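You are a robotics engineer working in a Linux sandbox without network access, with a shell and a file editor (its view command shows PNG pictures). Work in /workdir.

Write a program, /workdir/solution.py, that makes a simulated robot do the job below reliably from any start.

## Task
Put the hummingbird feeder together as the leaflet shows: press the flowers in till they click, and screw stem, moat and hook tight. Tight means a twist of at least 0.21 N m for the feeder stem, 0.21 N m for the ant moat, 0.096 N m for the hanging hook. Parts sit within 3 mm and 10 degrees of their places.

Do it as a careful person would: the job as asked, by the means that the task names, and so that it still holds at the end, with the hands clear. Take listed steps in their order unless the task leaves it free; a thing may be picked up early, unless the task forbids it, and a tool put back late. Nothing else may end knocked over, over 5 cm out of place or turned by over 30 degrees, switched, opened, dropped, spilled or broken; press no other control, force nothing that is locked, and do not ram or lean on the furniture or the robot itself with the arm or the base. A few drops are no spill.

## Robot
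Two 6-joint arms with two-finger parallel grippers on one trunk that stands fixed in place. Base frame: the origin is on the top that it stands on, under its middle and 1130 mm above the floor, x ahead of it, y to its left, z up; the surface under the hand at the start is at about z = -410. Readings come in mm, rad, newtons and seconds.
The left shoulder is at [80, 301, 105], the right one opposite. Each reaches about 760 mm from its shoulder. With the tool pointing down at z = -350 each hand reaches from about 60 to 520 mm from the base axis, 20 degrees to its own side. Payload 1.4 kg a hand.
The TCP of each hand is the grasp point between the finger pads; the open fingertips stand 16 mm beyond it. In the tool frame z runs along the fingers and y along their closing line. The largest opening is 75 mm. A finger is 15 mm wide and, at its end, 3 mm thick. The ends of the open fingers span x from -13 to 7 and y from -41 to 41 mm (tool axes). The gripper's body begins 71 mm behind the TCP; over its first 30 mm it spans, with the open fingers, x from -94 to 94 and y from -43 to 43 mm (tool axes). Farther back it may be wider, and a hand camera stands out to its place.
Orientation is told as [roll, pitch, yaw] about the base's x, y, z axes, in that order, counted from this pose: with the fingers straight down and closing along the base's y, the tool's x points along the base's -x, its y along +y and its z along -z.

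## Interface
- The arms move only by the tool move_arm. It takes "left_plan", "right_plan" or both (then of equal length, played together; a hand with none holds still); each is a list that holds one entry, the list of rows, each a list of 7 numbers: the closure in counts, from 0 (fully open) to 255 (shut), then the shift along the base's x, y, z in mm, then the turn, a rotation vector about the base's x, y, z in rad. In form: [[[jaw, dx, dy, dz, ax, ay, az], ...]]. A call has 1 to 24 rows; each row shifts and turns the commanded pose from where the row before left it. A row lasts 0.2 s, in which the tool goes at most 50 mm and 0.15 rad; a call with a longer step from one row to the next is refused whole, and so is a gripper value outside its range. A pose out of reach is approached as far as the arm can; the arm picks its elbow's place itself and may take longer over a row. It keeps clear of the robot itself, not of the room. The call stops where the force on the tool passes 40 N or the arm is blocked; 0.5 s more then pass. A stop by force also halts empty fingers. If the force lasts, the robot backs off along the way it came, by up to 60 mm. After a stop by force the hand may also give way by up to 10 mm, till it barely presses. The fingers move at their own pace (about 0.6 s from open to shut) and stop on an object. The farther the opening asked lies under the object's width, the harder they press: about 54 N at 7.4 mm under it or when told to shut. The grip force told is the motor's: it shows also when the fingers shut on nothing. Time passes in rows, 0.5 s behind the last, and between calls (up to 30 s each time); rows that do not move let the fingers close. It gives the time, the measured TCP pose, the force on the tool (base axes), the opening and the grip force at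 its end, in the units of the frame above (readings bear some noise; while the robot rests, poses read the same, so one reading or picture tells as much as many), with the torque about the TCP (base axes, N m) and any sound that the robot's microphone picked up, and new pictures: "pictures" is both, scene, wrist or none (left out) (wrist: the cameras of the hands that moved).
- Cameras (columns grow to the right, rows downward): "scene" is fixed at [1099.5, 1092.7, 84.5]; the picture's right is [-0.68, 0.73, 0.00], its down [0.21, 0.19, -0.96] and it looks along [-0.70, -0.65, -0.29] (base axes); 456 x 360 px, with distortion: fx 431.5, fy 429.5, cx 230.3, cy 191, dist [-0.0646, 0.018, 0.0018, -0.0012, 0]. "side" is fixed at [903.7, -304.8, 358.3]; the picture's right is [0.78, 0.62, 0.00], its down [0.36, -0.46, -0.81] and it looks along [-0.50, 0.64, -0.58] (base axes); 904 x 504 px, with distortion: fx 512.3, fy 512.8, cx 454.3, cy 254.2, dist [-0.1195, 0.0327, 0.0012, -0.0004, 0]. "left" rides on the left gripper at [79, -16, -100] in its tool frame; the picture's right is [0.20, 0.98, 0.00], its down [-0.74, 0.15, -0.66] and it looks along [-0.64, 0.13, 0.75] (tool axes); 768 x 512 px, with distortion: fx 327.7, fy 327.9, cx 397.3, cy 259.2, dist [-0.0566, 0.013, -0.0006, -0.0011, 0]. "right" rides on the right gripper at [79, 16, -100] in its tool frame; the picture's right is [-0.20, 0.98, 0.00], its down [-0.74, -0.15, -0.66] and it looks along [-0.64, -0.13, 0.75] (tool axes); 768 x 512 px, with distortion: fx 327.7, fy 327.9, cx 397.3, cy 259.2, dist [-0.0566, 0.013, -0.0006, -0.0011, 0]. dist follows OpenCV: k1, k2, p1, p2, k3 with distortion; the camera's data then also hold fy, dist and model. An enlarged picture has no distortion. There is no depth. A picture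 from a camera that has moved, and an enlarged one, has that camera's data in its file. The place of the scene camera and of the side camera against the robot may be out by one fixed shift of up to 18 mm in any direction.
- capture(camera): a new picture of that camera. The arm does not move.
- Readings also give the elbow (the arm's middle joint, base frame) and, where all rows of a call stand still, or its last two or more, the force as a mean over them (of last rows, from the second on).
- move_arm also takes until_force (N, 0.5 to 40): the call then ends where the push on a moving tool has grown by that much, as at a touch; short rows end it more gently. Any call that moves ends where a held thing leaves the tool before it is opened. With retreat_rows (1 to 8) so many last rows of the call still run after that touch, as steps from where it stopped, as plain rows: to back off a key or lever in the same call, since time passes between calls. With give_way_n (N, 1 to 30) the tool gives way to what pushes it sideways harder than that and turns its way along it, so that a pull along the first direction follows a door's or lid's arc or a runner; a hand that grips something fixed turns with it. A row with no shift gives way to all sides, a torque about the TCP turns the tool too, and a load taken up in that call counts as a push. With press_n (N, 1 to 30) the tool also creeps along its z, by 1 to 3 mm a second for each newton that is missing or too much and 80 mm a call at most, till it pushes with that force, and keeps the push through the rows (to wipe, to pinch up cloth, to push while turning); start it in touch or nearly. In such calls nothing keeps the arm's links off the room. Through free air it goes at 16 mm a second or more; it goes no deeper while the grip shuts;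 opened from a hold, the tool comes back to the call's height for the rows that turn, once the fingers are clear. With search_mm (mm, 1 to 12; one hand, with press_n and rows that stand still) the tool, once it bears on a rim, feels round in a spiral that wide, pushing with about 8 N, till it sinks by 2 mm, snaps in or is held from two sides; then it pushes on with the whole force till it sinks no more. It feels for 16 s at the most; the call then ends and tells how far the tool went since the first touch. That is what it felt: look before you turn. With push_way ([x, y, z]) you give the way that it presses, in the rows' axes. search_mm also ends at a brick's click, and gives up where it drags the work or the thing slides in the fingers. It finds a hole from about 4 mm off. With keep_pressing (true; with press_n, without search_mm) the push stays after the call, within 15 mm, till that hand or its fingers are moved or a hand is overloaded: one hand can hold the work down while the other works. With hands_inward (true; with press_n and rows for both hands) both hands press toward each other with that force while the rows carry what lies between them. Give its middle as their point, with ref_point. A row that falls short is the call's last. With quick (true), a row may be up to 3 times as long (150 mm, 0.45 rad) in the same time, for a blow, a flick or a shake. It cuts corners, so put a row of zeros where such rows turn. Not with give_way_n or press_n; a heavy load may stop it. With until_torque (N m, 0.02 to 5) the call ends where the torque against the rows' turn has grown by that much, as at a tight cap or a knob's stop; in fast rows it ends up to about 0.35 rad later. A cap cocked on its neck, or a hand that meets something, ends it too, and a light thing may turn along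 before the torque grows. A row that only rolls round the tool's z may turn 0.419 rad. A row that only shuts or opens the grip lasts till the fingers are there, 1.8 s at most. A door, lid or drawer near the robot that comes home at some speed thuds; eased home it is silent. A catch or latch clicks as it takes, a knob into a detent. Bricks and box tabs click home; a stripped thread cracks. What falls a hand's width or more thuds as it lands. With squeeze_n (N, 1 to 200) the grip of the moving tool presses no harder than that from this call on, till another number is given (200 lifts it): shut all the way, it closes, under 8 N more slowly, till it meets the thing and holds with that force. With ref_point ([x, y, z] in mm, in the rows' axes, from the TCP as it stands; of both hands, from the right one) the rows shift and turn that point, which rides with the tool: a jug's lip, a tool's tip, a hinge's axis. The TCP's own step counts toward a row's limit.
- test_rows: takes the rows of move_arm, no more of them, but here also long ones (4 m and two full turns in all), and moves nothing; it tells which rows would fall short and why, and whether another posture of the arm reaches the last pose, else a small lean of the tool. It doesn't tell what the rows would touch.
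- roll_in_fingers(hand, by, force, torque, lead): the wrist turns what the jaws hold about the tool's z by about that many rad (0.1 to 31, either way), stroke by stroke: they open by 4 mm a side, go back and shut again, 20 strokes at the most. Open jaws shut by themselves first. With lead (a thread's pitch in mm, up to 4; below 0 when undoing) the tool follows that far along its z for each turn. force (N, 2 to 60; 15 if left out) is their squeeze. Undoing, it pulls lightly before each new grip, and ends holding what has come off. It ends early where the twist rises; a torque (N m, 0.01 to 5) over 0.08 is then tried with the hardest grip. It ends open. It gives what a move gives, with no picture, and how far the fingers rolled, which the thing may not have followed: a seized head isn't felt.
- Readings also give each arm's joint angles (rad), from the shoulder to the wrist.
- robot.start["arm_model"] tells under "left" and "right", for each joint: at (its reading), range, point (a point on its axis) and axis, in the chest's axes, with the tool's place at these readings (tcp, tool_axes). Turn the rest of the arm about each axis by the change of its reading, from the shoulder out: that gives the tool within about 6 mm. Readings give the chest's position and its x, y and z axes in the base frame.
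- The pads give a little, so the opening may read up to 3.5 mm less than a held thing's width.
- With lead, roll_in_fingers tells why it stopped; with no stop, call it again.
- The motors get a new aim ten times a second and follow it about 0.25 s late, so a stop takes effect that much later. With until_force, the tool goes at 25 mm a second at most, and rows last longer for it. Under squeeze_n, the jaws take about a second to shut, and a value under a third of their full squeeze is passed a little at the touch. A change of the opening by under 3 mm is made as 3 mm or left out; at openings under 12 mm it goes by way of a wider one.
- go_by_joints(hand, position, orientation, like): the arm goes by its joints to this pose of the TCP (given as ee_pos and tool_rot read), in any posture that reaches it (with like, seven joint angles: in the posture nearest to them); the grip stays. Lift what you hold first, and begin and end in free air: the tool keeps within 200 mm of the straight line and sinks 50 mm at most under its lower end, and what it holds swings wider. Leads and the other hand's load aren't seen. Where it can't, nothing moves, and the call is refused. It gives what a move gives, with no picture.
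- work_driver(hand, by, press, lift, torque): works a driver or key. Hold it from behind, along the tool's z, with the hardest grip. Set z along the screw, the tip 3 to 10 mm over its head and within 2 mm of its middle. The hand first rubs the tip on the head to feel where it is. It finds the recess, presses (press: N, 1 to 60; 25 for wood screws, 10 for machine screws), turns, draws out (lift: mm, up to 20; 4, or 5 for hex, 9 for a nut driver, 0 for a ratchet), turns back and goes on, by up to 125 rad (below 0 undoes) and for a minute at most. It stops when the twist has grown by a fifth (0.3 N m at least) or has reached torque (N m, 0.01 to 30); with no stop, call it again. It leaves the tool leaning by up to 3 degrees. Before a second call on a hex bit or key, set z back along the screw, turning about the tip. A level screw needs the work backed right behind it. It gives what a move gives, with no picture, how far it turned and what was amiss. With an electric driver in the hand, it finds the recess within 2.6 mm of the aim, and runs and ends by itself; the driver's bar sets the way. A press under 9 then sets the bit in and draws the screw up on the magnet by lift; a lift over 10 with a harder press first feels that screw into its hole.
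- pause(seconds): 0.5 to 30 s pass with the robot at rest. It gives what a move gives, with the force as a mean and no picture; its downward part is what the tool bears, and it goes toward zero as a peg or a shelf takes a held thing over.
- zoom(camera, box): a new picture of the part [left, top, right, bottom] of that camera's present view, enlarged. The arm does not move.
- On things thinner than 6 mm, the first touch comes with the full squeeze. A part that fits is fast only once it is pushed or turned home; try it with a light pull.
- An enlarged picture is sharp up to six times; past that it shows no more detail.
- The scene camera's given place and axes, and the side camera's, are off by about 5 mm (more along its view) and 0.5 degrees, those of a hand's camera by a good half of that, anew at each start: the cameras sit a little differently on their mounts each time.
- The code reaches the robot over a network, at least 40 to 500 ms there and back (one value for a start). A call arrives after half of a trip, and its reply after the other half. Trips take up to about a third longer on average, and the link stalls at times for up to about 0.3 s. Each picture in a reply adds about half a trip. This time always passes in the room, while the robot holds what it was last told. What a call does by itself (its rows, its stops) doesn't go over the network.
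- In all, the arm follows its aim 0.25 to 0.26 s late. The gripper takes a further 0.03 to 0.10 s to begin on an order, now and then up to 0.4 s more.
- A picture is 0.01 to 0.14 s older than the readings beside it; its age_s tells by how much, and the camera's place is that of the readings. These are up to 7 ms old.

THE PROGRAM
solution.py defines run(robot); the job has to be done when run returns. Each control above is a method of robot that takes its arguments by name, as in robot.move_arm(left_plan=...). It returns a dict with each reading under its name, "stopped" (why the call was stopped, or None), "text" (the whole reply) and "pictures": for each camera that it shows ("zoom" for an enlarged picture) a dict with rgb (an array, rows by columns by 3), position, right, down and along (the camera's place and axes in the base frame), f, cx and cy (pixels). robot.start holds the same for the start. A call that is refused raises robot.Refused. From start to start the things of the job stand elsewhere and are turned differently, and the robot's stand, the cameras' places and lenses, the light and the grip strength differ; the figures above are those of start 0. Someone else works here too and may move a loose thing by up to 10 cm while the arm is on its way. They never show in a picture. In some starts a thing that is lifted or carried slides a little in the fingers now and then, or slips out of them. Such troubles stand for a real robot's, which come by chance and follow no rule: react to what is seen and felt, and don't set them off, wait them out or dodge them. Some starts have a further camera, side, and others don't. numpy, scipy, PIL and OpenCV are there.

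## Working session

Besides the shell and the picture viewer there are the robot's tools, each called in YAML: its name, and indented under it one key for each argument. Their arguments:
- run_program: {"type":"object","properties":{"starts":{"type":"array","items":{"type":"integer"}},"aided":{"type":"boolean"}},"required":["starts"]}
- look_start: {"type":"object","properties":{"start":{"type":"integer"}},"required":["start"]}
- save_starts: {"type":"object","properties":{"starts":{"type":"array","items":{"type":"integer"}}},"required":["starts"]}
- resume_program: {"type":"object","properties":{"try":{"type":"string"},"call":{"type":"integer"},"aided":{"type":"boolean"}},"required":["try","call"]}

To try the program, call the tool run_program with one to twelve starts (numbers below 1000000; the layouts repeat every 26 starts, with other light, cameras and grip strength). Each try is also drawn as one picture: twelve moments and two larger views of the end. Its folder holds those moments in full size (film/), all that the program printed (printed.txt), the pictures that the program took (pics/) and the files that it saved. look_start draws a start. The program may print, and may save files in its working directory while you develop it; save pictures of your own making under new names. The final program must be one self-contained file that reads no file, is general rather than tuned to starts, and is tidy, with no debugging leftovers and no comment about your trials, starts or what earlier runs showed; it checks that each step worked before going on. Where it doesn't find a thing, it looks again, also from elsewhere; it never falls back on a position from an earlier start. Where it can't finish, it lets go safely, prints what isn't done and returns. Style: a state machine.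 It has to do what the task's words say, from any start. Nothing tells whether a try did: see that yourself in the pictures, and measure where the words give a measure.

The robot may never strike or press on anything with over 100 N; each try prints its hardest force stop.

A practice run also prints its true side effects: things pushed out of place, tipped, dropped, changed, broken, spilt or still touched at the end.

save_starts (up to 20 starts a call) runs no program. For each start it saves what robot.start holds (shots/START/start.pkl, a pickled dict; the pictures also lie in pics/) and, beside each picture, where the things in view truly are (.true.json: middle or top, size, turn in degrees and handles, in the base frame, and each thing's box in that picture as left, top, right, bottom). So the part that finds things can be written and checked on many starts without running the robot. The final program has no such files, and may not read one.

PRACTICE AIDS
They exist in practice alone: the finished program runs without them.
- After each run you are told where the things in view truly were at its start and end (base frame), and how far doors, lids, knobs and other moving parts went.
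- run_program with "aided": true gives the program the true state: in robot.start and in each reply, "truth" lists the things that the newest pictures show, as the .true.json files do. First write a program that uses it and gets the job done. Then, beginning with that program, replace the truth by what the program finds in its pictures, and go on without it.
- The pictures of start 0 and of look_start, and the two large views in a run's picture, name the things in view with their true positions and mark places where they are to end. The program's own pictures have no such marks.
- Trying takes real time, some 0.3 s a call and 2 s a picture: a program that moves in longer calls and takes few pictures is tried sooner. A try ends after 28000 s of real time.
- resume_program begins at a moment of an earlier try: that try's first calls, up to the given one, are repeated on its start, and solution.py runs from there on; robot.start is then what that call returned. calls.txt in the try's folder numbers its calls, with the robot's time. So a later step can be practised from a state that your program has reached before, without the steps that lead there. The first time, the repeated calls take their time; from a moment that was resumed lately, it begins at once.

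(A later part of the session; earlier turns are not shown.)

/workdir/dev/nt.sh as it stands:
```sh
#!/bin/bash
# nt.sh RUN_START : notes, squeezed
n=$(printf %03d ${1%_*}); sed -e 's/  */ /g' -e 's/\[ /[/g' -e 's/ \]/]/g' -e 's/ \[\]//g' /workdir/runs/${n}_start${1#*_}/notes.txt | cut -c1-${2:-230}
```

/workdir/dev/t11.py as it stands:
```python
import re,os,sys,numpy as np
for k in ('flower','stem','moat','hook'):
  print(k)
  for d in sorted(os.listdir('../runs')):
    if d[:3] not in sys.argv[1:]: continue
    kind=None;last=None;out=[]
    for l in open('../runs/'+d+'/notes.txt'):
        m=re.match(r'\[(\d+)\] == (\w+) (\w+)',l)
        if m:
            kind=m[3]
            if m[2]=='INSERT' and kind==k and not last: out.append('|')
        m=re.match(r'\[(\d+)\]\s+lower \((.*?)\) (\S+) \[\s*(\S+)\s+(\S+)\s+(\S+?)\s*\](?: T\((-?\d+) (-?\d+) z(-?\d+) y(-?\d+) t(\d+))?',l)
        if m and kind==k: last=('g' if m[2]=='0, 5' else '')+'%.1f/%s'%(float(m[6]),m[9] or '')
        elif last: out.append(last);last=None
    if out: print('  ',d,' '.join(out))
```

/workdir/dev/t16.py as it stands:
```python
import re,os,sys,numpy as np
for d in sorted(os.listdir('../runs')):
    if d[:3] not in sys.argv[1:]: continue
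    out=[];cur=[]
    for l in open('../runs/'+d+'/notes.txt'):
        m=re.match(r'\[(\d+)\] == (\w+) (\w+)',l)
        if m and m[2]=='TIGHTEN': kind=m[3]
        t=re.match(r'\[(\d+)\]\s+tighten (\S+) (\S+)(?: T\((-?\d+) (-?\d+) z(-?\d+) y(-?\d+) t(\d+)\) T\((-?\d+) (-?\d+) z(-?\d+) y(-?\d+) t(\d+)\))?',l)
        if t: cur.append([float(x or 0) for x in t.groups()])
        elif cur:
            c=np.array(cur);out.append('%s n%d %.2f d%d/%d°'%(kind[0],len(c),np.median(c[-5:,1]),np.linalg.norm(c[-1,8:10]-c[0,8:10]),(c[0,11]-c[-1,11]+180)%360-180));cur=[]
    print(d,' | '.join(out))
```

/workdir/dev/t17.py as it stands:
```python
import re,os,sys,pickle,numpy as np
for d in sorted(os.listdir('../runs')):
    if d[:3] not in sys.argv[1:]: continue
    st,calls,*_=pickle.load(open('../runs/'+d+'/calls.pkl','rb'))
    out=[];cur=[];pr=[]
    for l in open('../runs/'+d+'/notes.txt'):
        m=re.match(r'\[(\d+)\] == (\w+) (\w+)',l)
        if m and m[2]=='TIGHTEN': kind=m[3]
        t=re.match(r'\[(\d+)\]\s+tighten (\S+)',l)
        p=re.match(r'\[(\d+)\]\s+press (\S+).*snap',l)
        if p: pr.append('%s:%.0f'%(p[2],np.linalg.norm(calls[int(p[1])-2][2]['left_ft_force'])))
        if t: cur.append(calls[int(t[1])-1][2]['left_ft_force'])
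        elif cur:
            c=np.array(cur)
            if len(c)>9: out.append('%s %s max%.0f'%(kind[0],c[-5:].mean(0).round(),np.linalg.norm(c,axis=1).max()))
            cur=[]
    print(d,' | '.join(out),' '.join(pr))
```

run_program:
  starts: [208,211,212,215,216,218,220,222,224,226,228,233]
  aided: true

```text
start 208: the program ran to its end; ended at 2020 s after 1025 calls; force stops 0; side effects: none; picture: runs/028_start208/film.png
truly, at the start (base frame, mm): nectar dish middle [343.0, 367.0, -379.0], turned 89.0 degrees; perch ring middle [258.0, 118.0, -404.0], turned 116.0 degrees; insect guard middle [495.0, 176.0, -402.0], turned 92.0 degrees; feeder cover middle [308.0, 529.0, -398.0], turned 86.0 degrees; sun shade middle [368.0, 720.0, -393.0], turned 60.0 degrees; flower port middle [476.0, 516.0, -394.0], turned 97.0 degrees; flower port middle [471.0, 552.0, -394.0], turned 97.0 degrees; flower port middle [466.0, 587.0, -394.0], turned 97.0 degrees; flower port middle [436.0, 511.0, -394.0], turned 97.0 degrees; flower port middle [431.0, 546.0, -394.0], turned 97.0 degrees; flower port middle [427.0, 582.0, -394.0], turned 97.0 degrees; feeder stem middle [470.0, 305.0, -361.0], turned 86.0 degrees; ant moat middle [458.0, 17.0, -390.0], turned 87.0 degrees; hanging hook middle [521.0, 389.0, -381.0], turned 82.0 degrees
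truly, at the end (base frame, mm): nectar dish middle [329.0, 332.0, -379.0], turned 79.0 degrees; perch ring middle [328.0, 332.0, -386.0], turned 180.0 degrees; insect guard middle [328.0, 332.0, -392.0], turned 103.0 degrees; feeder cover middle [329.0, 332.0, -370.0], turned 39.0 degrees; sun shade middle [329.0, 332.0, -288.0], turned 1.0 degrees; flower port middle [336.0, 293.0, -370.0], turned 87.0 degrees; flower port middle [298.0, 307.0, -370.0], turned 52.0 degrees; flower port middle [292.0, 347.0, -370.0], turned 63.0 degrees; flower port middle [323.0, 372.0, -370.0], turned 57.0 degrees; flower port middle [360.0, 358.0, -370.0], turned 54.0 degrees; flower port middle [367.0, 318.0, -370.0], turned 47.0 degrees; feeder stem middle [329.0, 332.0, -310.0], turned 66.0 degrees; ant moat middle [329.0, 332.0, -252.0], turned 103.0 degrees; hanging hook middle [329.0, 332.0, -213.0], turned -3.0 degrees
The feeder is put together.

start 211: the program ran to its end; ended at 2070 s after 1015 calls; force stops 1, the hardest at 43 N; side effects: none; picture: runs/028_start211/film.png
truly, at the start (base frame, mm): nectar dish middle [312.0, 325.0, -379.0], turned 83.0 degrees; perch ring middle [289.0, 49.0, -404.0], turned 119.0 degrees; insect guard middle [494.0, 123.0, -402.0], turned 101.0 degrees; feeder cover middle [291.0, 537.0, -398.0], turned 81.0 degrees; sun shade middle [365.0, 737.0, -393.0], turned 113.0 degrees; flower port middle [477.0, 484.0, -394.0], turned 95.0 degrees; flower port middle [474.0, 520.0, -394.0], turned 95.0 degrees; flower port middle [471.0, 556.0, -394.0], turned 95.0 degrees; flower port middle [438.0, 480.0, -394.0], turned 95.0 degrees; flower port middle [434.0, 516.0, -394.0], turned 95.0 degrees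; flower port middle [431.0, 552.0, -394.0], turned 95.0 degrees; feeder stem middle [430.0, 266.0, -361.0], turned 57.0 degrees; ant moat middle [512.0, 7.0, -390.0], turned 89.0 degrees; hanging hook middle [454.0, 343.0, -381.0], turned 85.0 degrees
truly, at the end (base frame, mm): nectar dish middle [327.0, 306.0, -379.0], turned 67.0 degrees; perch ring middle [328.0, 305.0, -386.0], turned 168.0 degrees; insect guard middle [327.0, 306.0, -392.0], turned 111.0 degrees; feeder cover middle [327.0, 305.0, -370.0], turned 25.0 degrees; sun shade middle [326.0, 306.0, -288.0], turned 47.0 degrees; flower port middle [323.0, 266.0, -370.0], turned 34.0 degrees; flower port middle [291.0, 289.0, -370.0], turned 32.0 degrees; flower port middle [294.0, 328.0, -370.0], turned 47.0 degrees; flower port middle [331.0, 345.0, -370.0], turned 89.0 degrees; flower port middle [363.0, 322.0, -370.0], turned 117.0 degrees; flower port middle [360.0, 282.0, -370.0], turned 113.0 degrees; feeder stem middle [327.0, 306.0, -310.0], turned 35.0 degrees; ant moat middle [327.0, 306.0, -252.0], turned 166.0 degrees; hanging hook middle [327.0, 306.0, -213.0], turned 171.0 degrees; leaflet middle [62.0, 406.0, -277.0], turned 86.0 degrees
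The feeder is put together.

start 212: the program ran to its end; ended at 2195 s after 1033 calls; force stops 1, the hardest at 41 N; side effects: none; picture: runs/028_start212/film.png
truly, at the start (base frame, mm): nectar dish middle [379.0, 326.0, -379.0], turned 100.0 degrees; perch ring middle [291.0, 52.0, -404.0], turned 74.0 degrees; insect guard middle [498.0, 129.0, -402.0], turned 98.0 degrees; feeder cover middle [276.0, 516.0, -398.0], turned 94.0 degrees; sun shade middle [311.0, 733.0, -393.0], turned 58.0 degrees; flower port middle [474.0, 456.0, -394.0], turned 52.0 degrees; flower port middle [496.0, 485.0, -394.0], turned 52.0 degrees; flower port middle [518.0, 513.0, -394.0], turned 52.0 degrees; flower port middle [442.0, 481.0, -394.0], turned 52.0 degrees; flower port middle [464.0, 509.0, -394.0], turned 52.0 degrees; flower port middle [486.0, 538.0, -394.0], turned 52.0 degrees; feeder stem middle [485.0, 263.0, -361.0], turned 95.0 degrees; ant moat middle [475.0, -16.0, -390.0], turned 78.0 degrees; hanging hook middle [520.0, 321.0, -381.0], turned 112.0 degrees
truly, at the end (base frame, mm): nectar dish middle [327.0, 334.0, -379.0], turned 83.0 degrees; perch ring middle [326.0, 334.0, -386.0], turned 74.0 degrees; insect guard middle [326.0, 334.0, -392.0], turned 107.0 degrees; feeder cover middle [326.0, 334.0, -370.0], turned 37.0 degrees; sun shade middle [327.0, 334.0, -288.0], turned -14.0 degrees; flower port middle [358.0, 358.0, -370.0], turned 24.0 degrees; flower port middle [289.0, 349.0, -370.0], turned 6.0 degrees; flower port middle [295.0, 309.0, -370.0], turned 40.0 degrees; flower port middle [331.0, 294.0, -370.0], turned 15.0 degrees; flower port middle [363.0, 318.0, -370.0], turned 3.0 degrees; flower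 port middle [321.0, 373.0, -370.0], turned 49.0 degrees; feeder stem middle [327.0, 334.0, -310.0], turned 72.0 degrees; ant moat middle [327.0, 334.0, -252.0], turned 15.0 degrees; hanging hook middle [326.0, 334.0, -213.0], turned 176.0 degrees
The feeder is put together.

start 215: the program ran to its end; ended at 2430 s after 1145 calls; force stops 0; side effects: none; picture: runs/028_start215/film.png
truly, at the start (base frame, mm): nectar dish middle [367.0, 301.0, -379.0], turned 92.0 degrees; perch ring middle [270.0, 55.0, -404.0], turned 84.0 degrees; insect guard middle [472.0, 120.0, -402.0], turned 90.0 degrees; feeder cover middle [299.0, 517.0, -398.0], turned 105.0 degrees; sun shade middle [319.0, 744.0, -393.0], turned 87.0 degrees; flower port middle [515.0, 484.0, -394.0], turned 105.0 degrees; flower port middle [506.0, 519.0, -394.0], turned 105.0 degrees; flower port middle [497.0, 554.0, -394.0], turned 105.0 degrees; flower port middle [477.0, 474.0, -394.0], turned 105.0 degrees; flower port middle [467.0, 508.0, -394.0], turned 105.0 degrees; flower port middle [458.0, 543.0, -394.0], turned 105.0 degrees; feeder stem middle [482.0, 257.0, -361.0], turned 69.0 degrees; ant moat middle [521.0, 25.0, -390.0], turned 93.0 degrees; hanging hook middle [495.0, 336.0, -381.0], turned 87.0 degrees
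truly, at the end (base frame, mm): nectar dish middle [376.0, 309.0, -379.0], turned 83.0 degrees; perch ring middle [377.0, 309.0, -386.0], turned 109.0 degrees; insect guard middle [376.0, 309.0, -392.0], turned 103.0 degrees; feeder cover middle [376.0, 309.0, -370.0], turned 53.0 degrees; sun shade middle [377.0, 308.0, -288.0], turned 15.0 degrees; flower port middle [352.0, 277.0, -370.0], turned 73.0 degrees; flower port middle [336.0, 314.0, -370.0], turned 111.0 degrees; flower port middle [361.0, 346.0, -370.0], turned 85.0 degrees; flower port middle [400.0, 341.0, -370.0], turned 115.0 degrees; flower port middle [416.0, 304.0, -370.0], turned 116.0 degrees; flower port middle [392.0, 272.0, -370.0], turned 81.0 degrees; feeder stem middle [376.0, 309.0, -310.0], turned 50.0 degrees; ant moat middle [376.0, 309.0, -252.0], turned 169.0 degrees; hanging hook middle [377.0, 309.0, -213.0], turned -7.0 degrees; leaflet middle [86.0, 414.0, -277.0], turned 87.0 degrees
The feeder is put together.

start 216: the program ran to its end; ended at 1851 s after 1014 calls; force stops 0; side effects: none; picture: runs/028_start216/film.png
truly, at the start (base frame, mm): nectar dish middle [319.0, 309.0, -379.0], turned 76.0 degrees; perch ring middle [292.0, 60.0, -404.0], turned 93.0 degrees; insect guard middle [497.0, 131.0, -402.0], turned 101.0 degrees; feeder cover middle [295.0, 526.0, -398.0], turned 94.0 degrees; sun shade middle [332.0, 706.0, -393.0], turned 63.0 degrees; flower port middle [442.0, 463.0, -394.0], turned 58.0 degrees; flower port middle [461.0, 493.0, -394.0], turned 58.0 degrees; flower port middle [480.0, 524.0, -394.0], turned 58.0 degrees; flower port middle [408.0, 484.0, -394.0], turned 58.0 degrees; flower port middle [427.0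, 514.0, -394.0], turned 58.0 degrees; flower port middle [446.0, 545.0, -394.0], turned 58.0 degrees; feeder stem middle [538.0, 317.0, -361.0], turned 99.0 degrees; ant moat middle [455.0, -2.0, -390.0], turned 72.0 degrees; hanging hook middle [442.0, 300.0, -381.0], turned 106.0 degrees
truly, at the end (base frame, mm): nectar dish middle [323.0, 357.0, -379.0], turned 66.0 degrees; perch ring middle [323.0, 357.0, -386.0], turned 136.0 degrees; insect guard middle [323.0, 357.0, -392.0], turned 17.0 degrees; feeder cover middle [322.0, 357.0, -370.0], turned 49.0 degrees; sun shade middle [323.0, 357.0, -288.0], turned 3.0 degrees; flower port middle [348.0, 387.0, -370.0], turned 23.0 degrees; flower port middle [283.0, 364.0, -370.0], turned 18.0 degrees; flower port middle [296.0, 327.0, -370.0], turned 23.0 degrees; flower port middle [336.0, 319.0, -370.0], turned -20.0 degrees; flower port middle [362.0, 349.0, -370.0], turned 15.0 degrees; flower port middle [309.0, 395.0, -370.0], turned 28.0 degrees; feeder stem middle [323.0, 357.0, -310.0], turned 172.0 degrees; ant moat middle [323.0, 357.0, -252.0], turned 89.0 degrees; hanging hook middle [322.0, 357.0, -213.0], turned -177.0 degrees; leaflet middle [73.0, 341.0, -277.0], turned 91.0 degrees
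The feeder is put together.

start 218: the program ran to its end; ended at 1832 s after 990 calls; force stops 0; side effects: none; picture: runs/028_start218/film.png
truly, at the start (base frame, mm): nectar dish middle [321.0, 307.0, -379.0], turned 105.0 degrees; perch ring middle [298.0, 78.0, -404.0], turned 106.0 degrees; insect guard middle [499.0, 111.0, -402.0], turned 97.0 degrees; feeder cover middle [290.0, 545.0, -398.0], turned 90.0 degrees; sun shade middle [439.0, 719.0, -393.0], turned 86.0 degrees; flower port middle [496.0, 484.0, -394.0], turned 126.0 degrees; flower port middle [475.0, 513.0, -394.0], turned 126.0 degrees; flower port middle [453.0, 542.0, -394.0], turned 126.0 degrees; flower port middle [464.0, 460.0, -394.0], turned 126.0 degrees; flower port middle [442.0, 489.0, -394.0], turned 126.0 degrees; flower port middle [421.0, 518.0, -394.0], turned 126.0 degrees; feeder stem middle [475.0, 240.0, -361.0], turned 95.0 degrees; ant moat middle [452.0, 10.0, -390.0], turned 88.0 degrees; hanging hook middle [452.0, 327.0, -381.0], turned 121.0 degrees
truly, at the end (base frame, mm): nectar dish middle [321.0, 339.0, -379.0], turned 90.0 degrees; perch ring middle [321.0, 339.0, -386.0], turned -173.0 degrees; insect guard middle [321.0, 339.0, -392.0], turned 116.0 degrees; feeder cover middle [321.0, 339.0, -370.0], turned 39.0 degrees; sun shade middle [321.0, 338.0, -288.0], turned 83.0 degrees; flower port middle [327.0, 300.0, -370.0], turned 93.0 degrees; flower port middle [290.0, 314.0, -370.0], turned 146.0 degrees; flower port middle [315.0, 379.0, -370.0], turned 163.0 degrees; flower port middle [284.0, 354.0, -370.0], turned 89.0 degrees; flower port middle [352.0, 364.0, -370.0], turned 125.0 degrees; flower port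 middle [358.0, 325.0, -370.0], turned 118.0 degrees; feeder stem middle [321.0, 339.0, -310.0], turned 84.0 degrees; ant moat middle [321.0, 339.0, -252.0], turned 111.0 degrees; hanging hook middle [321.0, 339.0, -213.0], turned 178.0 degrees
The feeder is put together.

start 220: the program ran to its end; ended at 1899 s after 819 calls; force stops 0; side effects: feeder stem on the floor; picture: runs/028_start220/film.png
truly, at the start (base frame, mm): nectar dish middle [315.0, 332.0, -379.0], turned 92.0 degrees; perch ring middle [289.0, 139.0, -404.0], turned 95.0 degrees; insect guard middle [479.0, 132.0, -402.0], turned 74.0 degrees; feeder cover middle [305.0, 503.0, -398.0], turned 83.0 degrees; sun shade middle [372.0, 689.0, -393.0], turned 107.0 degrees; flower port middle [456.0, 454.0, -394.0], turned 59.0 degrees; flower port middle [474.0, 485.0, -394.0], turned 59.0 degrees; flower port middle [493.0, 516.0, -394.0], turned 59.0 degrees; flower port middle [422.0, 475.0, -394.0], turned 59.0 degrees; flower port middle [440.0, 506.0, -394.0], turned 59.0 degrees; flower port middle [459.0, 537.0, -394.0], turned 59.0 degrees; feeder stem middle [535.0, 285.0, -361.0], turned 91.0 degrees; ant moat middle [499.0, -13.0, -390.0], turned 59.0 degrees; hanging hook middle [424.0, 309.0, -381.0], turned 70.0 degrees
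truly, at the end (base frame, mm): nectar dish middle [317.0, 333.0, -379.0], turned 92.0 degrees; perch ring middle [317.0, 332.0, -386.0], turned -167.0 degrees; insect guard middle [317.0, 333.0, -392.0], turned -3.0 degrees; feeder cover middle [316.0, 333.0, -370.0], turned 50.0 degrees; sun shade middle [372.0, 689.0, -393.0], turned 107.0 degrees; flower port middle [302.0, 370.0, -370.0], turned 31.0 degrees; flower port middle [291.0, 302.0, -370.0], turned 32.0 degrees; flower port middle [330.0, 295.0, -370.0], turned 24.0 degrees; flower port middle [355.0, 326.0, -370.0], turned 22.0 degrees; flower port middle [342.0, 363.0, -370.0], turned 28.0 degrees; flower port middle [277.0, 339.0, -370.0], turned 61.0 degrees; feeder stem middle [1417.0, 208.0, -1118.0], turned 86.0 degrees; ant moat middle [499.0, -13.0, -390.0], turned 59.0 degrees; hanging hook middle [424.0, 309.0, -381.0], turned 70.0 degrees; leaflet middle [32.0, 417.0, -277.0], turned 96.0 degrees; flower holder middle [455.0, 493.0, -403.0], turned 58.0 degrees
Not done: stem, shade, moat, hook (the stem is not in sight).

start 222: the program ran to its end; ended at 2101 s after 1148 calls; force stops 0; side effects: none; picture: runs/028_start222/film.png
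truly, at the start (base frame, mm): nectar dish middle [343.0, 363.0, -379.0], turned 76.0 degrees; perch ring middle [275.0, 43.0, -404.0], turned 83.0 degrees; insect guard middle [474.0, 121.0, -402.0], turned 91.0 degrees; feeder cover middle [293.0, 535.0, -398.0], turned 94.0 degrees; sun shade middle [365.0, 710.0, -393.0], turned 80.0 degrees; flower port middle [483.0, 501.0, -394.0], turned 103.0 degrees; flower port middle [475.0, 536.0, -394.0], turned 103.0 degrees; flower port middle [467.0, 571.0, -394.0], turned 103.0 degrees; flower port middle [444.0, 492.0, -394.0], turned 103.0 degrees; flower port middle [436.0, 527.0, -394.0], turned 103.0 degrees; flower port middle [428.0, 562.0, -394.0], turned 103.0 degrees; feeder stem middle [365.0, 246.0, -361.0], turned 122.0 degrees; ant moat middle [439.0, -29.0, -390.0], turned 86.0 degrees; hanging hook middle [533.0, 392.0, -381.0], turned 124.0 degrees
truly, at the end (base frame, mm): nectar dish middle [297.0, 351.0, -379.0], turned 66.0 degrees; perch ring middle [297.0, 351.0, -386.0], turned 90.0 degrees; insect guard middle [297.0, 351.0, -392.0], turned 15.0 degrees; feeder cover middle [298.0, 350.0, -370.0], turned 48.0 degrees; sun shade middle [298.0, 351.0, -288.0], turned 30.0 degrees; flower port middle [271.0, 321.0, -370.0], turned 103.0 degrees; flower port middle [258.0, 359.0, -370.0], turned 60.0 degrees; flower port middle [285.0, 389.0, -370.0], turned 68.0 degrees; flower port middle [325.0, 380.0, -370.0], turned 99.0 degrees; flower port middle [337.0, 342.0, -370.0], turned 56.0 degrees; flower port middle [310.0, 312.0, -370.0], turned 136.0 degrees; feeder stem middle [297.0, 351.0, -310.0], turned 123.0 degrees; ant moat middle [297.0, 351.0, -252.0], turned -151.0 degrees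; hanging hook middle [297.0, 351.0, -213.0], turned -164.0 degrees; leaflet middle [66.0, 414.0, -277.0], turned 91.0 degrees
The feeder is put together.

start 224: the program ran to its end; ended at 2062 s after 1034 calls; force stops 0; side effects: none; picture: runs/028_start224/film.png
truly, at the start (base frame, mm): nectar dish middle [320.0, 356.0, -379.0], turned 55.0 degrees; perch ring middle [252.0, 56.0, -404.0], turned 102.0 degrees; insect guard middle [486.0, 143.0, -402.0], turned 82.0 degrees; feeder cover middle [312.0, 540.0, -398.0], turned 90.0 degrees; sun shade middle [451.0, 706.0, -393.0], turned 104.0 degrees; flower port middle [454.0, 509.0, -394.0], turned 88.0 degrees; flower port middle [455.0, 545.0, -394.0], turned 88.0 degrees; flower port middle [456.0, 581.0, -394.0], turned 88.0 degrees; flower port middle [414.0, 510.0, -394.0], turned 88.0 degrees; flower port middle [415.0, 546.0, -394.0], turned 88.0 degrees; flower port middle [416.0, 582.0, -394.0], turned 88.0 degrees; feeder stem middle [474.0, 279.0, -361.0], turned 94.0 degrees; ant moat middle [435.0, 18.0, -390.0], turned 80.0 degrees; hanging hook middle [526.0, 370.0, -381.0], turned 124.0 degrees
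truly, at the end (base frame, mm): nectar dish middle [322.0, 340.0, -379.0], turned 42.0 degrees; perch ring middle [321.0, 340.0, -386.0], turned 174.0 degrees; insect guard middle [321.0, 340.0, -392.0], turned 97.0 degrees; feeder cover middle [322.0, 340.0, -370.0], turned 40.0 degrees; sun shade middle [321.0, 340.0, -288.0], turned 21.0 degrees; flower port middle [315.0, 379.0, -370.0], turned 58.0 degrees; flower port middle [284.0, 354.0, -370.0], turned 15.0 degrees; flower port middle [291.0, 314.0, -370.0], turned 42.0 degrees; flower port middle [328.0, 300.0, -370.0], turned 55.0 degrees; flower port middle [359.0, 326.0, -370.0], turned 47.0 degrees; flower port middle [352.0, 365.0, -370.0], turned 54.0 degrees; feeder stem middle [322.0, 340.0, -310.0], turned 75.0 degrees; ant moat middle [322.0, 340.0, -252.0], turned -159.0 degrees; hanging hook middle [322.0, 340.0, -213.0], turned -179.0 degrees; leaflet middle [76.0, 407.0, -277.0], turned 88.0 degrees
The feeder is put together.

start 226: the program ran to its end; ended at 2295 s after 1162 calls; force stops 0; side effects: none; picture: runs/028_start226/film.png
truly, at the start (base frame, mm): nectar dish middle [337.0, 355.0, -379.0], turned 93.0 degrees; perch ring middle [313.0, 164.0, -404.0], turned 90.0 degrees; insect guard middle [492.0, 217.0, -402.0], turned 85.0 degrees; feeder cover middle [346.0, 527.0, -398.0], turned 75.0 degrees; sun shade middle [344.0, 746.0, -393.0], turned 126.0 degrees; flower port middle [502.0, 449.0, -394.0], turned 65.0 degrees; flower port middle [517.0, 481.0, -394.0], turned 65.0 degrees; flower port middle [532.0, 514.0, -394.0], turned 65.0 degrees; flower port middle [466.0, 466.0, -394.0], turned 65.0 degrees; flower port middle [481.0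, 498.0, -394.0], turned 65.0 degrees; flower port middle [496.0, 531.0, -394.0], turned 65.0 degrees; feeder stem middle [471.0, 317.0, -361.0], turned 66.0 degrees; ant moat middle [472.0, -13.0, -390.0], turned 88.0 degrees; hanging hook middle [520.0, 319.0, -381.0], turned 94.0 degrees
truly, at the end (base frame, mm): nectar dish middle [366.0, 353.0, -379.0], turned 80.0 degrees; perch ring middle [366.0, 353.0, -386.0], turned 84.0 degrees; insect guard middle [366.0, 353.0, -392.0], turned 93.0 degrees; feeder cover middle [366.0, 353.0, -370.0], turned 34.0 degrees; sun shade middle [366.0, 353.0, -288.0], turned 61.0 degrees; flower port middle [331.0, 371.0, -370.0], turned 53.0 degrees; flower port middle [333.0, 331.0, -370.0], turned 59.0 degrees; flower port middle [369.0, 313.0, -370.0], turned 40.0 degrees; flower port middle [402.0, 335.0, -370.0], turned 12.0 degrees; flower port middle [400.0, 375.0, -370.0], turned 18.0 degrees; flower port middle [364.0, 393.0, -370.0], turned 57.0 degrees; feeder stem middle [366.0, 353.0, -310.0], turned 43.0 degrees; ant moat middle [366.0, 353.0, -252.0], turned 25.0 degrees; hanging hook middle [367.0, 353.0, -213.0], turned 0.0 degrees; leaflet middle [59.0, 371.0, -277.0], turned 101.0 degrees
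The feeder is put together.

start 228: the program ran to its end; ended at 2080 s after 1049 calls; force stops 0; side effects: none; picture: runs/028_start228/film.png
truly, at the start (base frame, mm): nectar dish middle [341.0, 322.0, -379.0], turned 109.0 degrees; perch ring middle [300.0, 115.0, -404.0], turned 99.0 degrees; insect guard middle [497.0, 116.0, -402.0], turned 63.0 degrees; feeder cover middle [272.0, 513.0, -398.0], turned 99.0 degrees; sun shade middle [331.0, 739.0, -393.0], turned 85.0 degrees; flower port middle [461.0, 473.0, -394.0], turned 116.0 degrees; flower port middle [446.0, 506.0, -394.0], turned 116.0 degrees; flower port middle [430.0, 538.0, -394.0], turned 116.0 degrees; flower port middle [425.0, 456.0, -394.0], turned 116.0 degrees; flower port middle [410.0, 489.0, -394.0], turned 116.0 degrees; flower port middle [394.0, 521.0, -394.0], turned 116.0 degrees; feeder stem middle [518.0, 322.0, -361.0], turned 90.0 degrees; ant moat middle [462.0, -16.0, -390.0], turned 114.0 degrees; hanging hook middle [467.0, 371.0, -381.0], turned 66.0 degrees
truly, at the end (base frame, mm): nectar dish middle [318.0, 333.0, -379.0], turned 99.0 degrees; perch ring middle [317.0, 333.0, -386.0], turned 112.0 degrees; insect guard middle [317.0, 333.0, -392.0], turned 80.0 degrees; feeder cover middle [318.0, 333.0, -370.0], turned 49.0 degrees; sun shade middle [317.0, 333.0, -288.0], turned 18.0 degrees; flower port middle [278.0, 341.0, -370.0], turned 83.0 degrees; flower port middle [305.0, 371.0, -370.0], turned 121.0 degrees; flower port middle [344.0, 363.0, -370.0], turned 140.0 degrees; flower port middle [291.0, 303.0, -370.0], turned -161.0 degrees; flower port middle [357.0, 325.0, -370.0], turned 118.0 degrees; flower port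 middle [330.0, 295.0, -370.0], turned 84.0 degrees; feeder stem middle [318.0, 333.0, -310.0], turned 67.0 degrees; ant moat middle [318.0, 333.0, -252.0], turned -158.0 degrees; hanging hook middle [318.0, 333.0, -213.0], turned -4.0 degrees; leaflet middle [64.0, 328.0, -277.0], turned 93.0 degrees
The feeder is put together.

start 233: the program ran to its end; ended at 1812 s after 992 calls; force stops 0; side effects: none; picture: runs/028_start233/film.png
truly, at the start (base frame, mm): nectar dish middle [320.0, 328.0, -379.0], turned 69.0 degrees; perch ring middle [288.0, 55.0, -404.0], turned 95.0 degrees; insect guard middle [507.0, 180.0, -402.0], turned 96.0 degrees; feeder cover middle [287.0, 529.0, -398.0], turned 78.0 degrees; sun shade middle [337.0, 738.0, -393.0], turned 78.0 degrees; flower port middle [474.0, 478.0, -394.0], turned 95.0 degrees; flower port middle [471.0, 514.0, -394.0], turned 95.0 degrees; flower port middle [467.0, 550.0, -394.0], turned 95.0 degrees; flower port middle [434.0, 475.0, -394.0], turned 95.0 degrees; flower port middle [431.0, 510.0, -394.0], turned 95.0 degrees; flower port middle [428.0, 546.0, -394.0], turned 95.0 degrees; feeder stem middle [473.0, 293.0, -361.0], turned 117.0 degrees; ant moat middle [467.0, 35.0, -390.0], turned 59.0 degrees; hanging hook middle [454.0, 398.0, -381.0], turned 93.0 degrees
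truly, at the end (base frame, mm): nectar dish middle [330.0, 327.0, -379.0], turned 60.0 degrees; perch ring middle [331.0, 327.0, -386.0], turned 120.0 degrees; insect guard middle [330.0, 327.0, -392.0], turned 106.0 degrees; feeder cover middle [331.0, 327.0, -370.0], turned 29.0 degrees; sun shade middle [331.0, 327.0, -288.0], turned 11.0 degrees; flower port middle [330.0, 287.0, -370.0], turned 78.0 degrees; flower port middle [296.0, 307.0, -370.0], turned 42.0 degrees; flower port middle [297.0, 347.0, -370.0], turned 49.0 degrees; flower port middle [331.0, 367.0, -370.0], turned 92.0 degrees; flower port middle [366.0, 346.0, -370.0], turned 54.0 degrees; flower port middle [365.0, 306.0, -370.0], turned 46.0 degrees; feeder stem middle [330.0, 327.0, -310.0], turned 99.0 degrees; ant moat middle [330.0, 327.0, -252.0], turned 66.0 degrees; hanging hook middle [331.0, 327.0, -213.0], turned -6.0 degrees; leaflet middle [53.0, 394.0, -277.0], turned 79.0 degrees
The feeder is put together.
```

```bash
cd /workdir/dev; mkdir -p old/v28; cp p[0-9]*.py old/v28/; for s in 208 211 212 215 216 218 220 222 224 226 228 233; do echo "== $s"; ./nt.sh 28_$s 170 | grep -E "SETBACK|LOST|resized|! |Traceback|SHOVE|DROP|\] stud" | grep -v -E "snap|torque grew" | awk '{k=$2 $3 $4; if (k!=p) print; p=k}' | head -16; done; python t11.py 028; python t16.py 028; python t17.py 028
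```

```text
== 208
[46] SHOVE 13
[53] stud 4.30 [-93.76 0. 0.] T(343 367 z0 y89 t0)
[60] SETBACK the feeder has not come along
[69] stud 4.30 [64.71 -40. 0.] T(256 366 z0 y88 t0)
[88] DROP ring 30
[90] SETBACK the ring has slipped out of the fingers
[91] LOST T(258 114 z0 y118 t0) [338.24 151.67 89.19]
== 211
[124] DROP cover 30
[126] SETBACK the cover has slipped out of the fingers
[127] LOST T(291 535 z0 y81 t0) [290.25 536.2 97.72]
[549] ! ['stopped in row 2 (left hand): the force on the tool passed its limit at 43 N (the readings are from after the stop); the commanded pose is now the mea']
[588] SHOVE 2
[595] stud 4.20 [-38.8 0. 0.] T(311 325 z0 y77 t0)
[602] SETBACK the feeder has not come along
[612] stud 4.20 [42.71 -20. 0.] T(277 325 z1 y77 t0)
== 212
[127] DROP cover 30
[129] SETBACK the cover has slipped out of the fingers
[130] LOST T(271 505 z0 y93 t0) [278.11 514.41 101.13]
[598] SHOVE 2
[604] stud 4.00 [-118.98 0. 0.] T(383 326 z1 y95 t0)
[612] SETBACK the feeder has not come along
[622] stud 4.00 [47.61 0. 0.] T(266 327 z0 y94 t0)
[789] ! ['stopped in row 2 (left hand): the force on the tool passed its limit at 41 N (the readings are from after the stop); the commanded pose is now the mea']
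== 215
[821] DROP hook 30
[823] SETBACK the hook has slipped out of the fingers
[824] LOST T(548 364 z-22 y-87 t100) [490.16 336.83 123.91]
== 216
[46] SHOVE 13
[52] stud 4.40 [-66.37 0. 0.] T(319 309 z0 y76 t0)
[59] SETBACK the feeder has not come along
[69] stud 4.40 [68.69 40. 0.] T(257 309 z0 y76 t0)
[604] DROP moat 60
[605] ! ['heard: thud']
[606] SETBACK the moat has slipped out of the fingers
[607] LOST T(457 -1 z0 y71 t0) [456.63 3.81 126.2]
== 218
[46] SHOVE 13
[52] stud 4.60 [-68.19 0. 0.] T(316 405 z0 y105 t0)
[59] SETBACK the feeder has not come along
[68] stud 4.60 [69.49 -60. 0.] T(248 404 z0 y105 t0)
[117] DROP guard 30
[119] SETBACK the guard has slipped out of the fingers
[120] LOST T(502 110 z0 y97 t0) [498.94 99.79 90.84]
== 220
[60] DROP ring 0
[62] SETBACK the ring has slipped out of the fingers
[63] LOST T(290 137 z0 y93 t0) [263.96 52.65 66.11]
[89] resized ring 0.78 [-0.04 2.22 4.9]
[445] ! ['heard: thud']
[445] SETBACK the fingers missed the stem
[476] SETBACK the stem is not in sight
== 222
[60] DROP ring 0
[62] SETBACK the ring has slipped out of the fingers
[63] LOST T(268 47 z0 y80 t0) [321.45 103.34 62.53]
[177] SHOVE 10
[182] stud 4.20 [-74.76 0. 0.] T(342 365 z0 y76 t0)
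[189] SETBACK the feeder has not come along
[201] stud 4.20 [48.37 20. 0.] T(270 366 z0 y76 t0)
[882] SETBACK the hand does not come to its place
== 224
[46] SHOVE 13
[53] stud 4.40 [-66.55 0. 0.] T(320 356 z0 y55 t0)
[60] SETBACK the feeder has not come along
[69] stud 4.50 [70.15 -20. 0.] T(257 355 z0 y55 t0)
[591] DROP shade 0
[593] SETBACK the shade has slipped out of the fingers
[594] LOST T(451 705 z0 y104 t0) [444.05 694.08 82.02]
== 226
[46] SHOVE 13
[53] stud 4.60 [-91.23 0. 0.] T(337 355 z0 y93 t0)
[60] SETBACK the feeder has not come along
[69] stud 4.60 [110.34 0. 0.] T(248 354 z0 y93 t0)
[568] DROP shade 30
[570] SETBACK the shade has slipped out of the fingers
[571] LOST T(343 748 z0 y125 t0) [342.38 736.15 103.55]
[630] ! ['stopped in row 6 (left hand): the held thing left the tool; the commanded pose is now the measured one']
[630] SETBACK the arm was stopped on its way
[631] LOST T(532 72 z-1 y-170 t149) [455.09 -0.99 110.07]
[650] SETBACK the moat is not where it was
[726] ! ['stopped in row 22 (left hand): the held thing left the tool; the commanded pose is now the measured one']
[726] SETBACK the arm was stopped on its way
[727] LOST T(518 77 z0 y-53 t0) [372.74 192.42 130.61]
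== 228
[232] DROP flower 30
[234] SETBACK the flower has slipped out of the fingers
[235] LOST T(460 473 z5 y115 t0) [424.99 450.96 105.57]
[782] SHOVE 1
[788] stud 3.90 [-81.92 0. 0.] T(347 329 z0 y103 t0)
[795] SETBACK the feeder has not come along
[805] stud 3.90 [48.31 0. 0.] T(268 329 z1 y103 t0)
== 233
[46] SHOVE 13
[52] stud 4.60 [-76.59 0. 0.] T(320 328 z0 y69 t0)
[59] SETBACK the feeder has not come along
[68] stud 4.60 [65.93 0. 0.] T(249 330 z0 y69 t0)
[261] DROP flower 0
[263] SETBACK the flower has slipped out of the fingers
[264] LOST T(432 471 z5 y98 t0) [432.9 468.29 75.54]
flower
   028_start208 | g40.1/39 29.4/30 | g39.7/39 29.9/30 | g39.7/39 29.6/30 | g39.6/39 29.3/30 | g39.4/39 29.6/30 | g39.7/39 29.8/30
   028_start211 | g40.0/39 37.0/37 29.6/30 | g38.5/39 29.7/30 | g39.4/39 29.5/30 | g39.3/39 29.6/30 | g39.6/39 29.6/30 | g39.6/39 29.6/30
   028_start212 | g40.7/39 29.7/30 | g40.3/39 29.7/30 | g39.9/39 37.3/37 29.8/30 | g40.0/39 29.7/30 | g40.3/39 29.4/30 | g40.6/39 29.8/30
   028_start215 | g40.1/39 29.9/30 | g39.4/39 38.0/38 37.1/37 29.7/30 | g39.1/39 29.7/30 | g38.5/39 29.7/30 | g39.1/39 29.5/30 | g39.4/39 29.7/30
   028_start216 | g39.9/39 29.7/30 | g39.2/39 29.5/30 | g38.5/39 30.0/30 | g38.5/39 30.0/30 | g38.1/39 29.9/30 | g38.7/39 30.0/30
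   028_start218 | g39.3/39 29.6/30 | g39.4/39 29.5/30 | g38.4/39 29.6/30 | g39.3/39 29.8/30 | g38.5/39 30.0/30 | g39.4/39 37.0/37 29.6/30
   028_start220 | g41.4/39 38.1/38 29.8/30 | g41.4/39 38.6/39 29.9/30 | g41.7/39 29.8/30 | g43.5/39 29.9/30 | g43.4/39 29.8/30 | g42.8/39 37.5/38 29.7/30
   028_start222 | g41.5/39 29.4/30 | g40.1/39 29.9/30 | g40.4/39 29.8/30 | g42.1/39 29.7/30 | g42.4/39 38.9/39 29.9/30 | g41.9/39 29.6/30
   028_start224 | g39.5/39 29.6/30 | g39.8/39 37.5/38 29.6/30 | g39.2/39 29.7/30 | g37.8/39 29.8/30 | g38.3/39 29.7/30 | g39.5/39 29.6/30
   028_start226 | g39.2/39 38.7/39 29.8/30 | g39.2/39 29.5/30 | g39.7/39 29.7/30 | g39.5/39 29.6/30 | g39.8/39 29.7/30 | g39.8/39 29.7/30
   028_start228 | g40.5/39 37.1/38 29.7/30 | g39.3/39 29.6/30 | g38.6/39 29.9/30 | g38.2/39 29.8/30 | g38.5/39 29.7/30 | g43.1/39 29.7/30
   028_start233 | g40.9/39 29.9/30 | g39.4/39 29.8/30 | g39.7/39 29.7/30 | g39.9/39 29.6/30 | g39.8/39 29.6/30 | g39.8/39 29.7/30
stem
   028_start208 | g60.7/62 55.0/55
   028_start211 | g60.7/62 55.1/55
   028_start212 | g61.5/62 55.2/55
   028_start215 | g60.5/62 55.0/55
   028_start216 | g59.8/62 55.3/56
   028_start218 | g61.0/62 55.2/55
   028_start222 | g62.2/62 55.0/55
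   028_start224 | g59.8/62 55.5/55
   028_start226 | g61.8/62 55.0/55
   028_start228 | g60.9/62 55.0/55
   028_start233 | g61.8/62 55.4/56
moat
   028_start208 | g146.1/149 141.9/142
   028_start211 | g147.1/149 142.4/143
   028_start212 | g148.5/149 142.4/143
   028_start215 | g146.7/149 142.4/143
   028_start216 | g145.5/149 141.2/143
   028_start218 | g146.3/149 141.9/143
   028_start222 | g148.9/149 142.7/143
   028_start224 | g147.7/149 142.2/143
   028_start226 | g146.7/149 142.3/143
   028_start228 | g146.7/149 142.2/143
   028_start233 | g146.7/149 142.0/142
hook
   028_start208 | g177.2/178 174.3/174
   028_start211 | g177.3/178 174.3/174
   028_start212 | g178.8/178 174.1/174
   028_start215 | g176.7/178 174.4/174
   028_start216 | g176.7/178 174.3/174
   028_start218 | g177.0/178 174.1/174
   028_start222 | g175.1/170 177.3/169 177.6/170 177.5/170 177.4/169 | g179.4/178 174.4/174
   028_start224 | g176.5/178 173.9/174
   028_start226 | g178.6/178 174.0/174
   028_start228 | g177.4/178 174.8/174
   028_start233 | g179.5/178 174.4/174
028_start208 s n20 0.29 d1/3° | m n15 0.29 d1/2° | h n13 0.18 d1/1°
028_start211 s n21 0.30 d1/3° | m n19 0.29 d1/3° | h n13 0.18 d1/1°
028_start212 s n24 0.32 d1/4° | m n23 0.30 d2/4° | h n13 0.17 d1/1°
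028_start215 s n14 0.30 d0/2° | m n9 0.01 d1/0° | m n9 0.02 d0/0° | m n9 0.03 d1/0° | m n16 0.32 d0/3° | h n13 0.17 d1/1°
028_start216 s n13 0.29 d0/2° | m n21 0.30 d0/3° | h n13 0.20 d0/2°
028_start218 s n24 0.34 d1/4° | m n11 0.29 d0/2° | h n13 0.19 d0/1°
028_start220 
028_start222 s n16 0.29 d1/3° | m n9 0.02 d1/0° | m n14 0.29 d1/2° | h n16 0.20 d0/1°
028_start224 s n25 0.31 d2/4° | m n19 0.29 d1/4° | h n12 0.18 d0/1°
028_start226 s n18 0.29 d1/3° | m n18 0.31 d1/3° | h n13 0.17 d1/2°
028_start228 s n15 0.30 d1/2° | m n17 0.29 d0/3° | h n14 0.21 d0/1°
028_start233 s n13 0.29 d1/2° | m n16 0.30 d1/2° | h n14 0.18 d0/1°
028_start208 s [-1.  1. 31.] max33 | m [ 0.  0. 30.] max31 | h [-1. -1. 31.] max32 20:10 30:17 25:13 25:12 35:21 30:18
028_start211 s [-1.  1. 31.] max32 | m [-0.  1. 31.] max33 | h [-1. -1. 31.] max32 25:12 20:13 35:23 30:19 25:11 20:11
028_start212 s [-1.  0. 31.] max32 | m [-0.  2. 31.] max32 | h [-1. -1. 31.] max31 30:22 30:21 30:20 25:14 30:19 30:18
028_start215 s [-0.  1. 31.] max32 | m [-1. -0. 31.] max34 | h [-1. -1. 31.] max32 30:20 25:15 30:18 35:22 30:15 25:13
028_start216 s [ 1.  1. 31.] max31 | m [ 1. -0. 30.] max32 | h [ 0. -1. 31.] max32 35:22 40:23 30:17 40:24 25:14 40:22
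028_start218 s [-0.  2. 30.] max32 | m [-2.  2. 31.] max31 | h [-1.  1. 31.] max32 30:20 35:24 25:13 40:26 40:24 25:10
028_start220  25:19 30:24 35:25 25:14 25:14 25:16
028_start222 s [-2.  2. 31.] max32 | m [-2.  2. 32.] max33 | h [-2. -0. 32.] max33 20:8 30:22 25:16 30:19 30:23 25:16
028_start224 s [ 1.  2. 31.] max32 | m [-0.  1. 31.] max32 | h [ 0.  0. 31.] max32 30:12 35:22 40:23 20:9 25:11 35:14
028_start226 s [-1.  1. 31.] max33 | m [-0.  1. 31.] max32 | h [-1. -1. 32.] max33 30:24 20:10 25:14 30:20 30:20 35:26
028_start228 s [-1.  1. 31.] max32 | m [ 0.  1. 31.] max33 | h [-0. -1. 31.] max32 30:18 25:12 35:24 30:16 35:21 25:19
028_start233 s [-1.  1. 31.] max33 | m [-0.  1. 30.] max34 | h [-1. -1. 32.] max33 35:25 25:17 20:10 20:9 40:25 35:21
```

```bash
cd /workdir; ls; ls dev; wc -l dev/p*.py; cat dev/nt.sh; cat dev/mk.sh
```

```text
dev
pics
runs
shots
solution.py
start0
an32.py
ct.py
d00_dev.py
dd.py
dv.py
dv9.py
dx.py
ed.py
found24.pkl
hd.py
ins.py
looks_27_173.pkl
looks_27_195.pkl
lt.py
lt2.py
mk.sh
nt.sh
old
p10_geom.py
p20_parts.py
p25_steps.py
p30_vision.py
p35_tumbled.py
p40_arm.py
p50_hand.py
p60_survey.py
p70_plan.py
p80_bench.py
p90_job.py
pics.py
prof.py
replay.py
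rp.py
sv.py
t1.py
t10.py
t11.py
t12.py
t13.py
t14.py
t15.py
t16.py
t17.py
t18.py
t19.py
t2.py
t3.py
t4.py
t5.py
t6.pkl
t6.py
t7.py
t8.py
t9.py
tb.py
tl.py
vt.py
   109 dev/p10_geom.py
   183 dev/p20_parts.py
     9 dev/p25_steps.py
   306 dev/p30_vision.py
   119 dev/p35_tumbled.py
   154 dev/p40_arm.py
   198 dev/p50_hand.py
    96 dev/p60_survey.py
   185 dev/p70_plan.py
   163 dev/p80_bench.py
   555 dev/p90_job.py
    10 dev/pics.py
    12 dev/prof.py
  2099 total
#!/bin/bash
# nt.sh RUN_START : notes, squeezed
n=$(printf %03d ${1%_*}); sed -e 's/  */ /g' -e 's/\[ /[/g' -e 's/ \]/]/g' -e 's/ \[\]//g' /workdir/runs/${n}_start${1#*_}/notes.txt | cut -c1-${2:-230}
#!/bin/bash
cd /workdir/dev; cat p[0-9][0-9]_*.py d00_dev.py "$@" > ../solution.py
```

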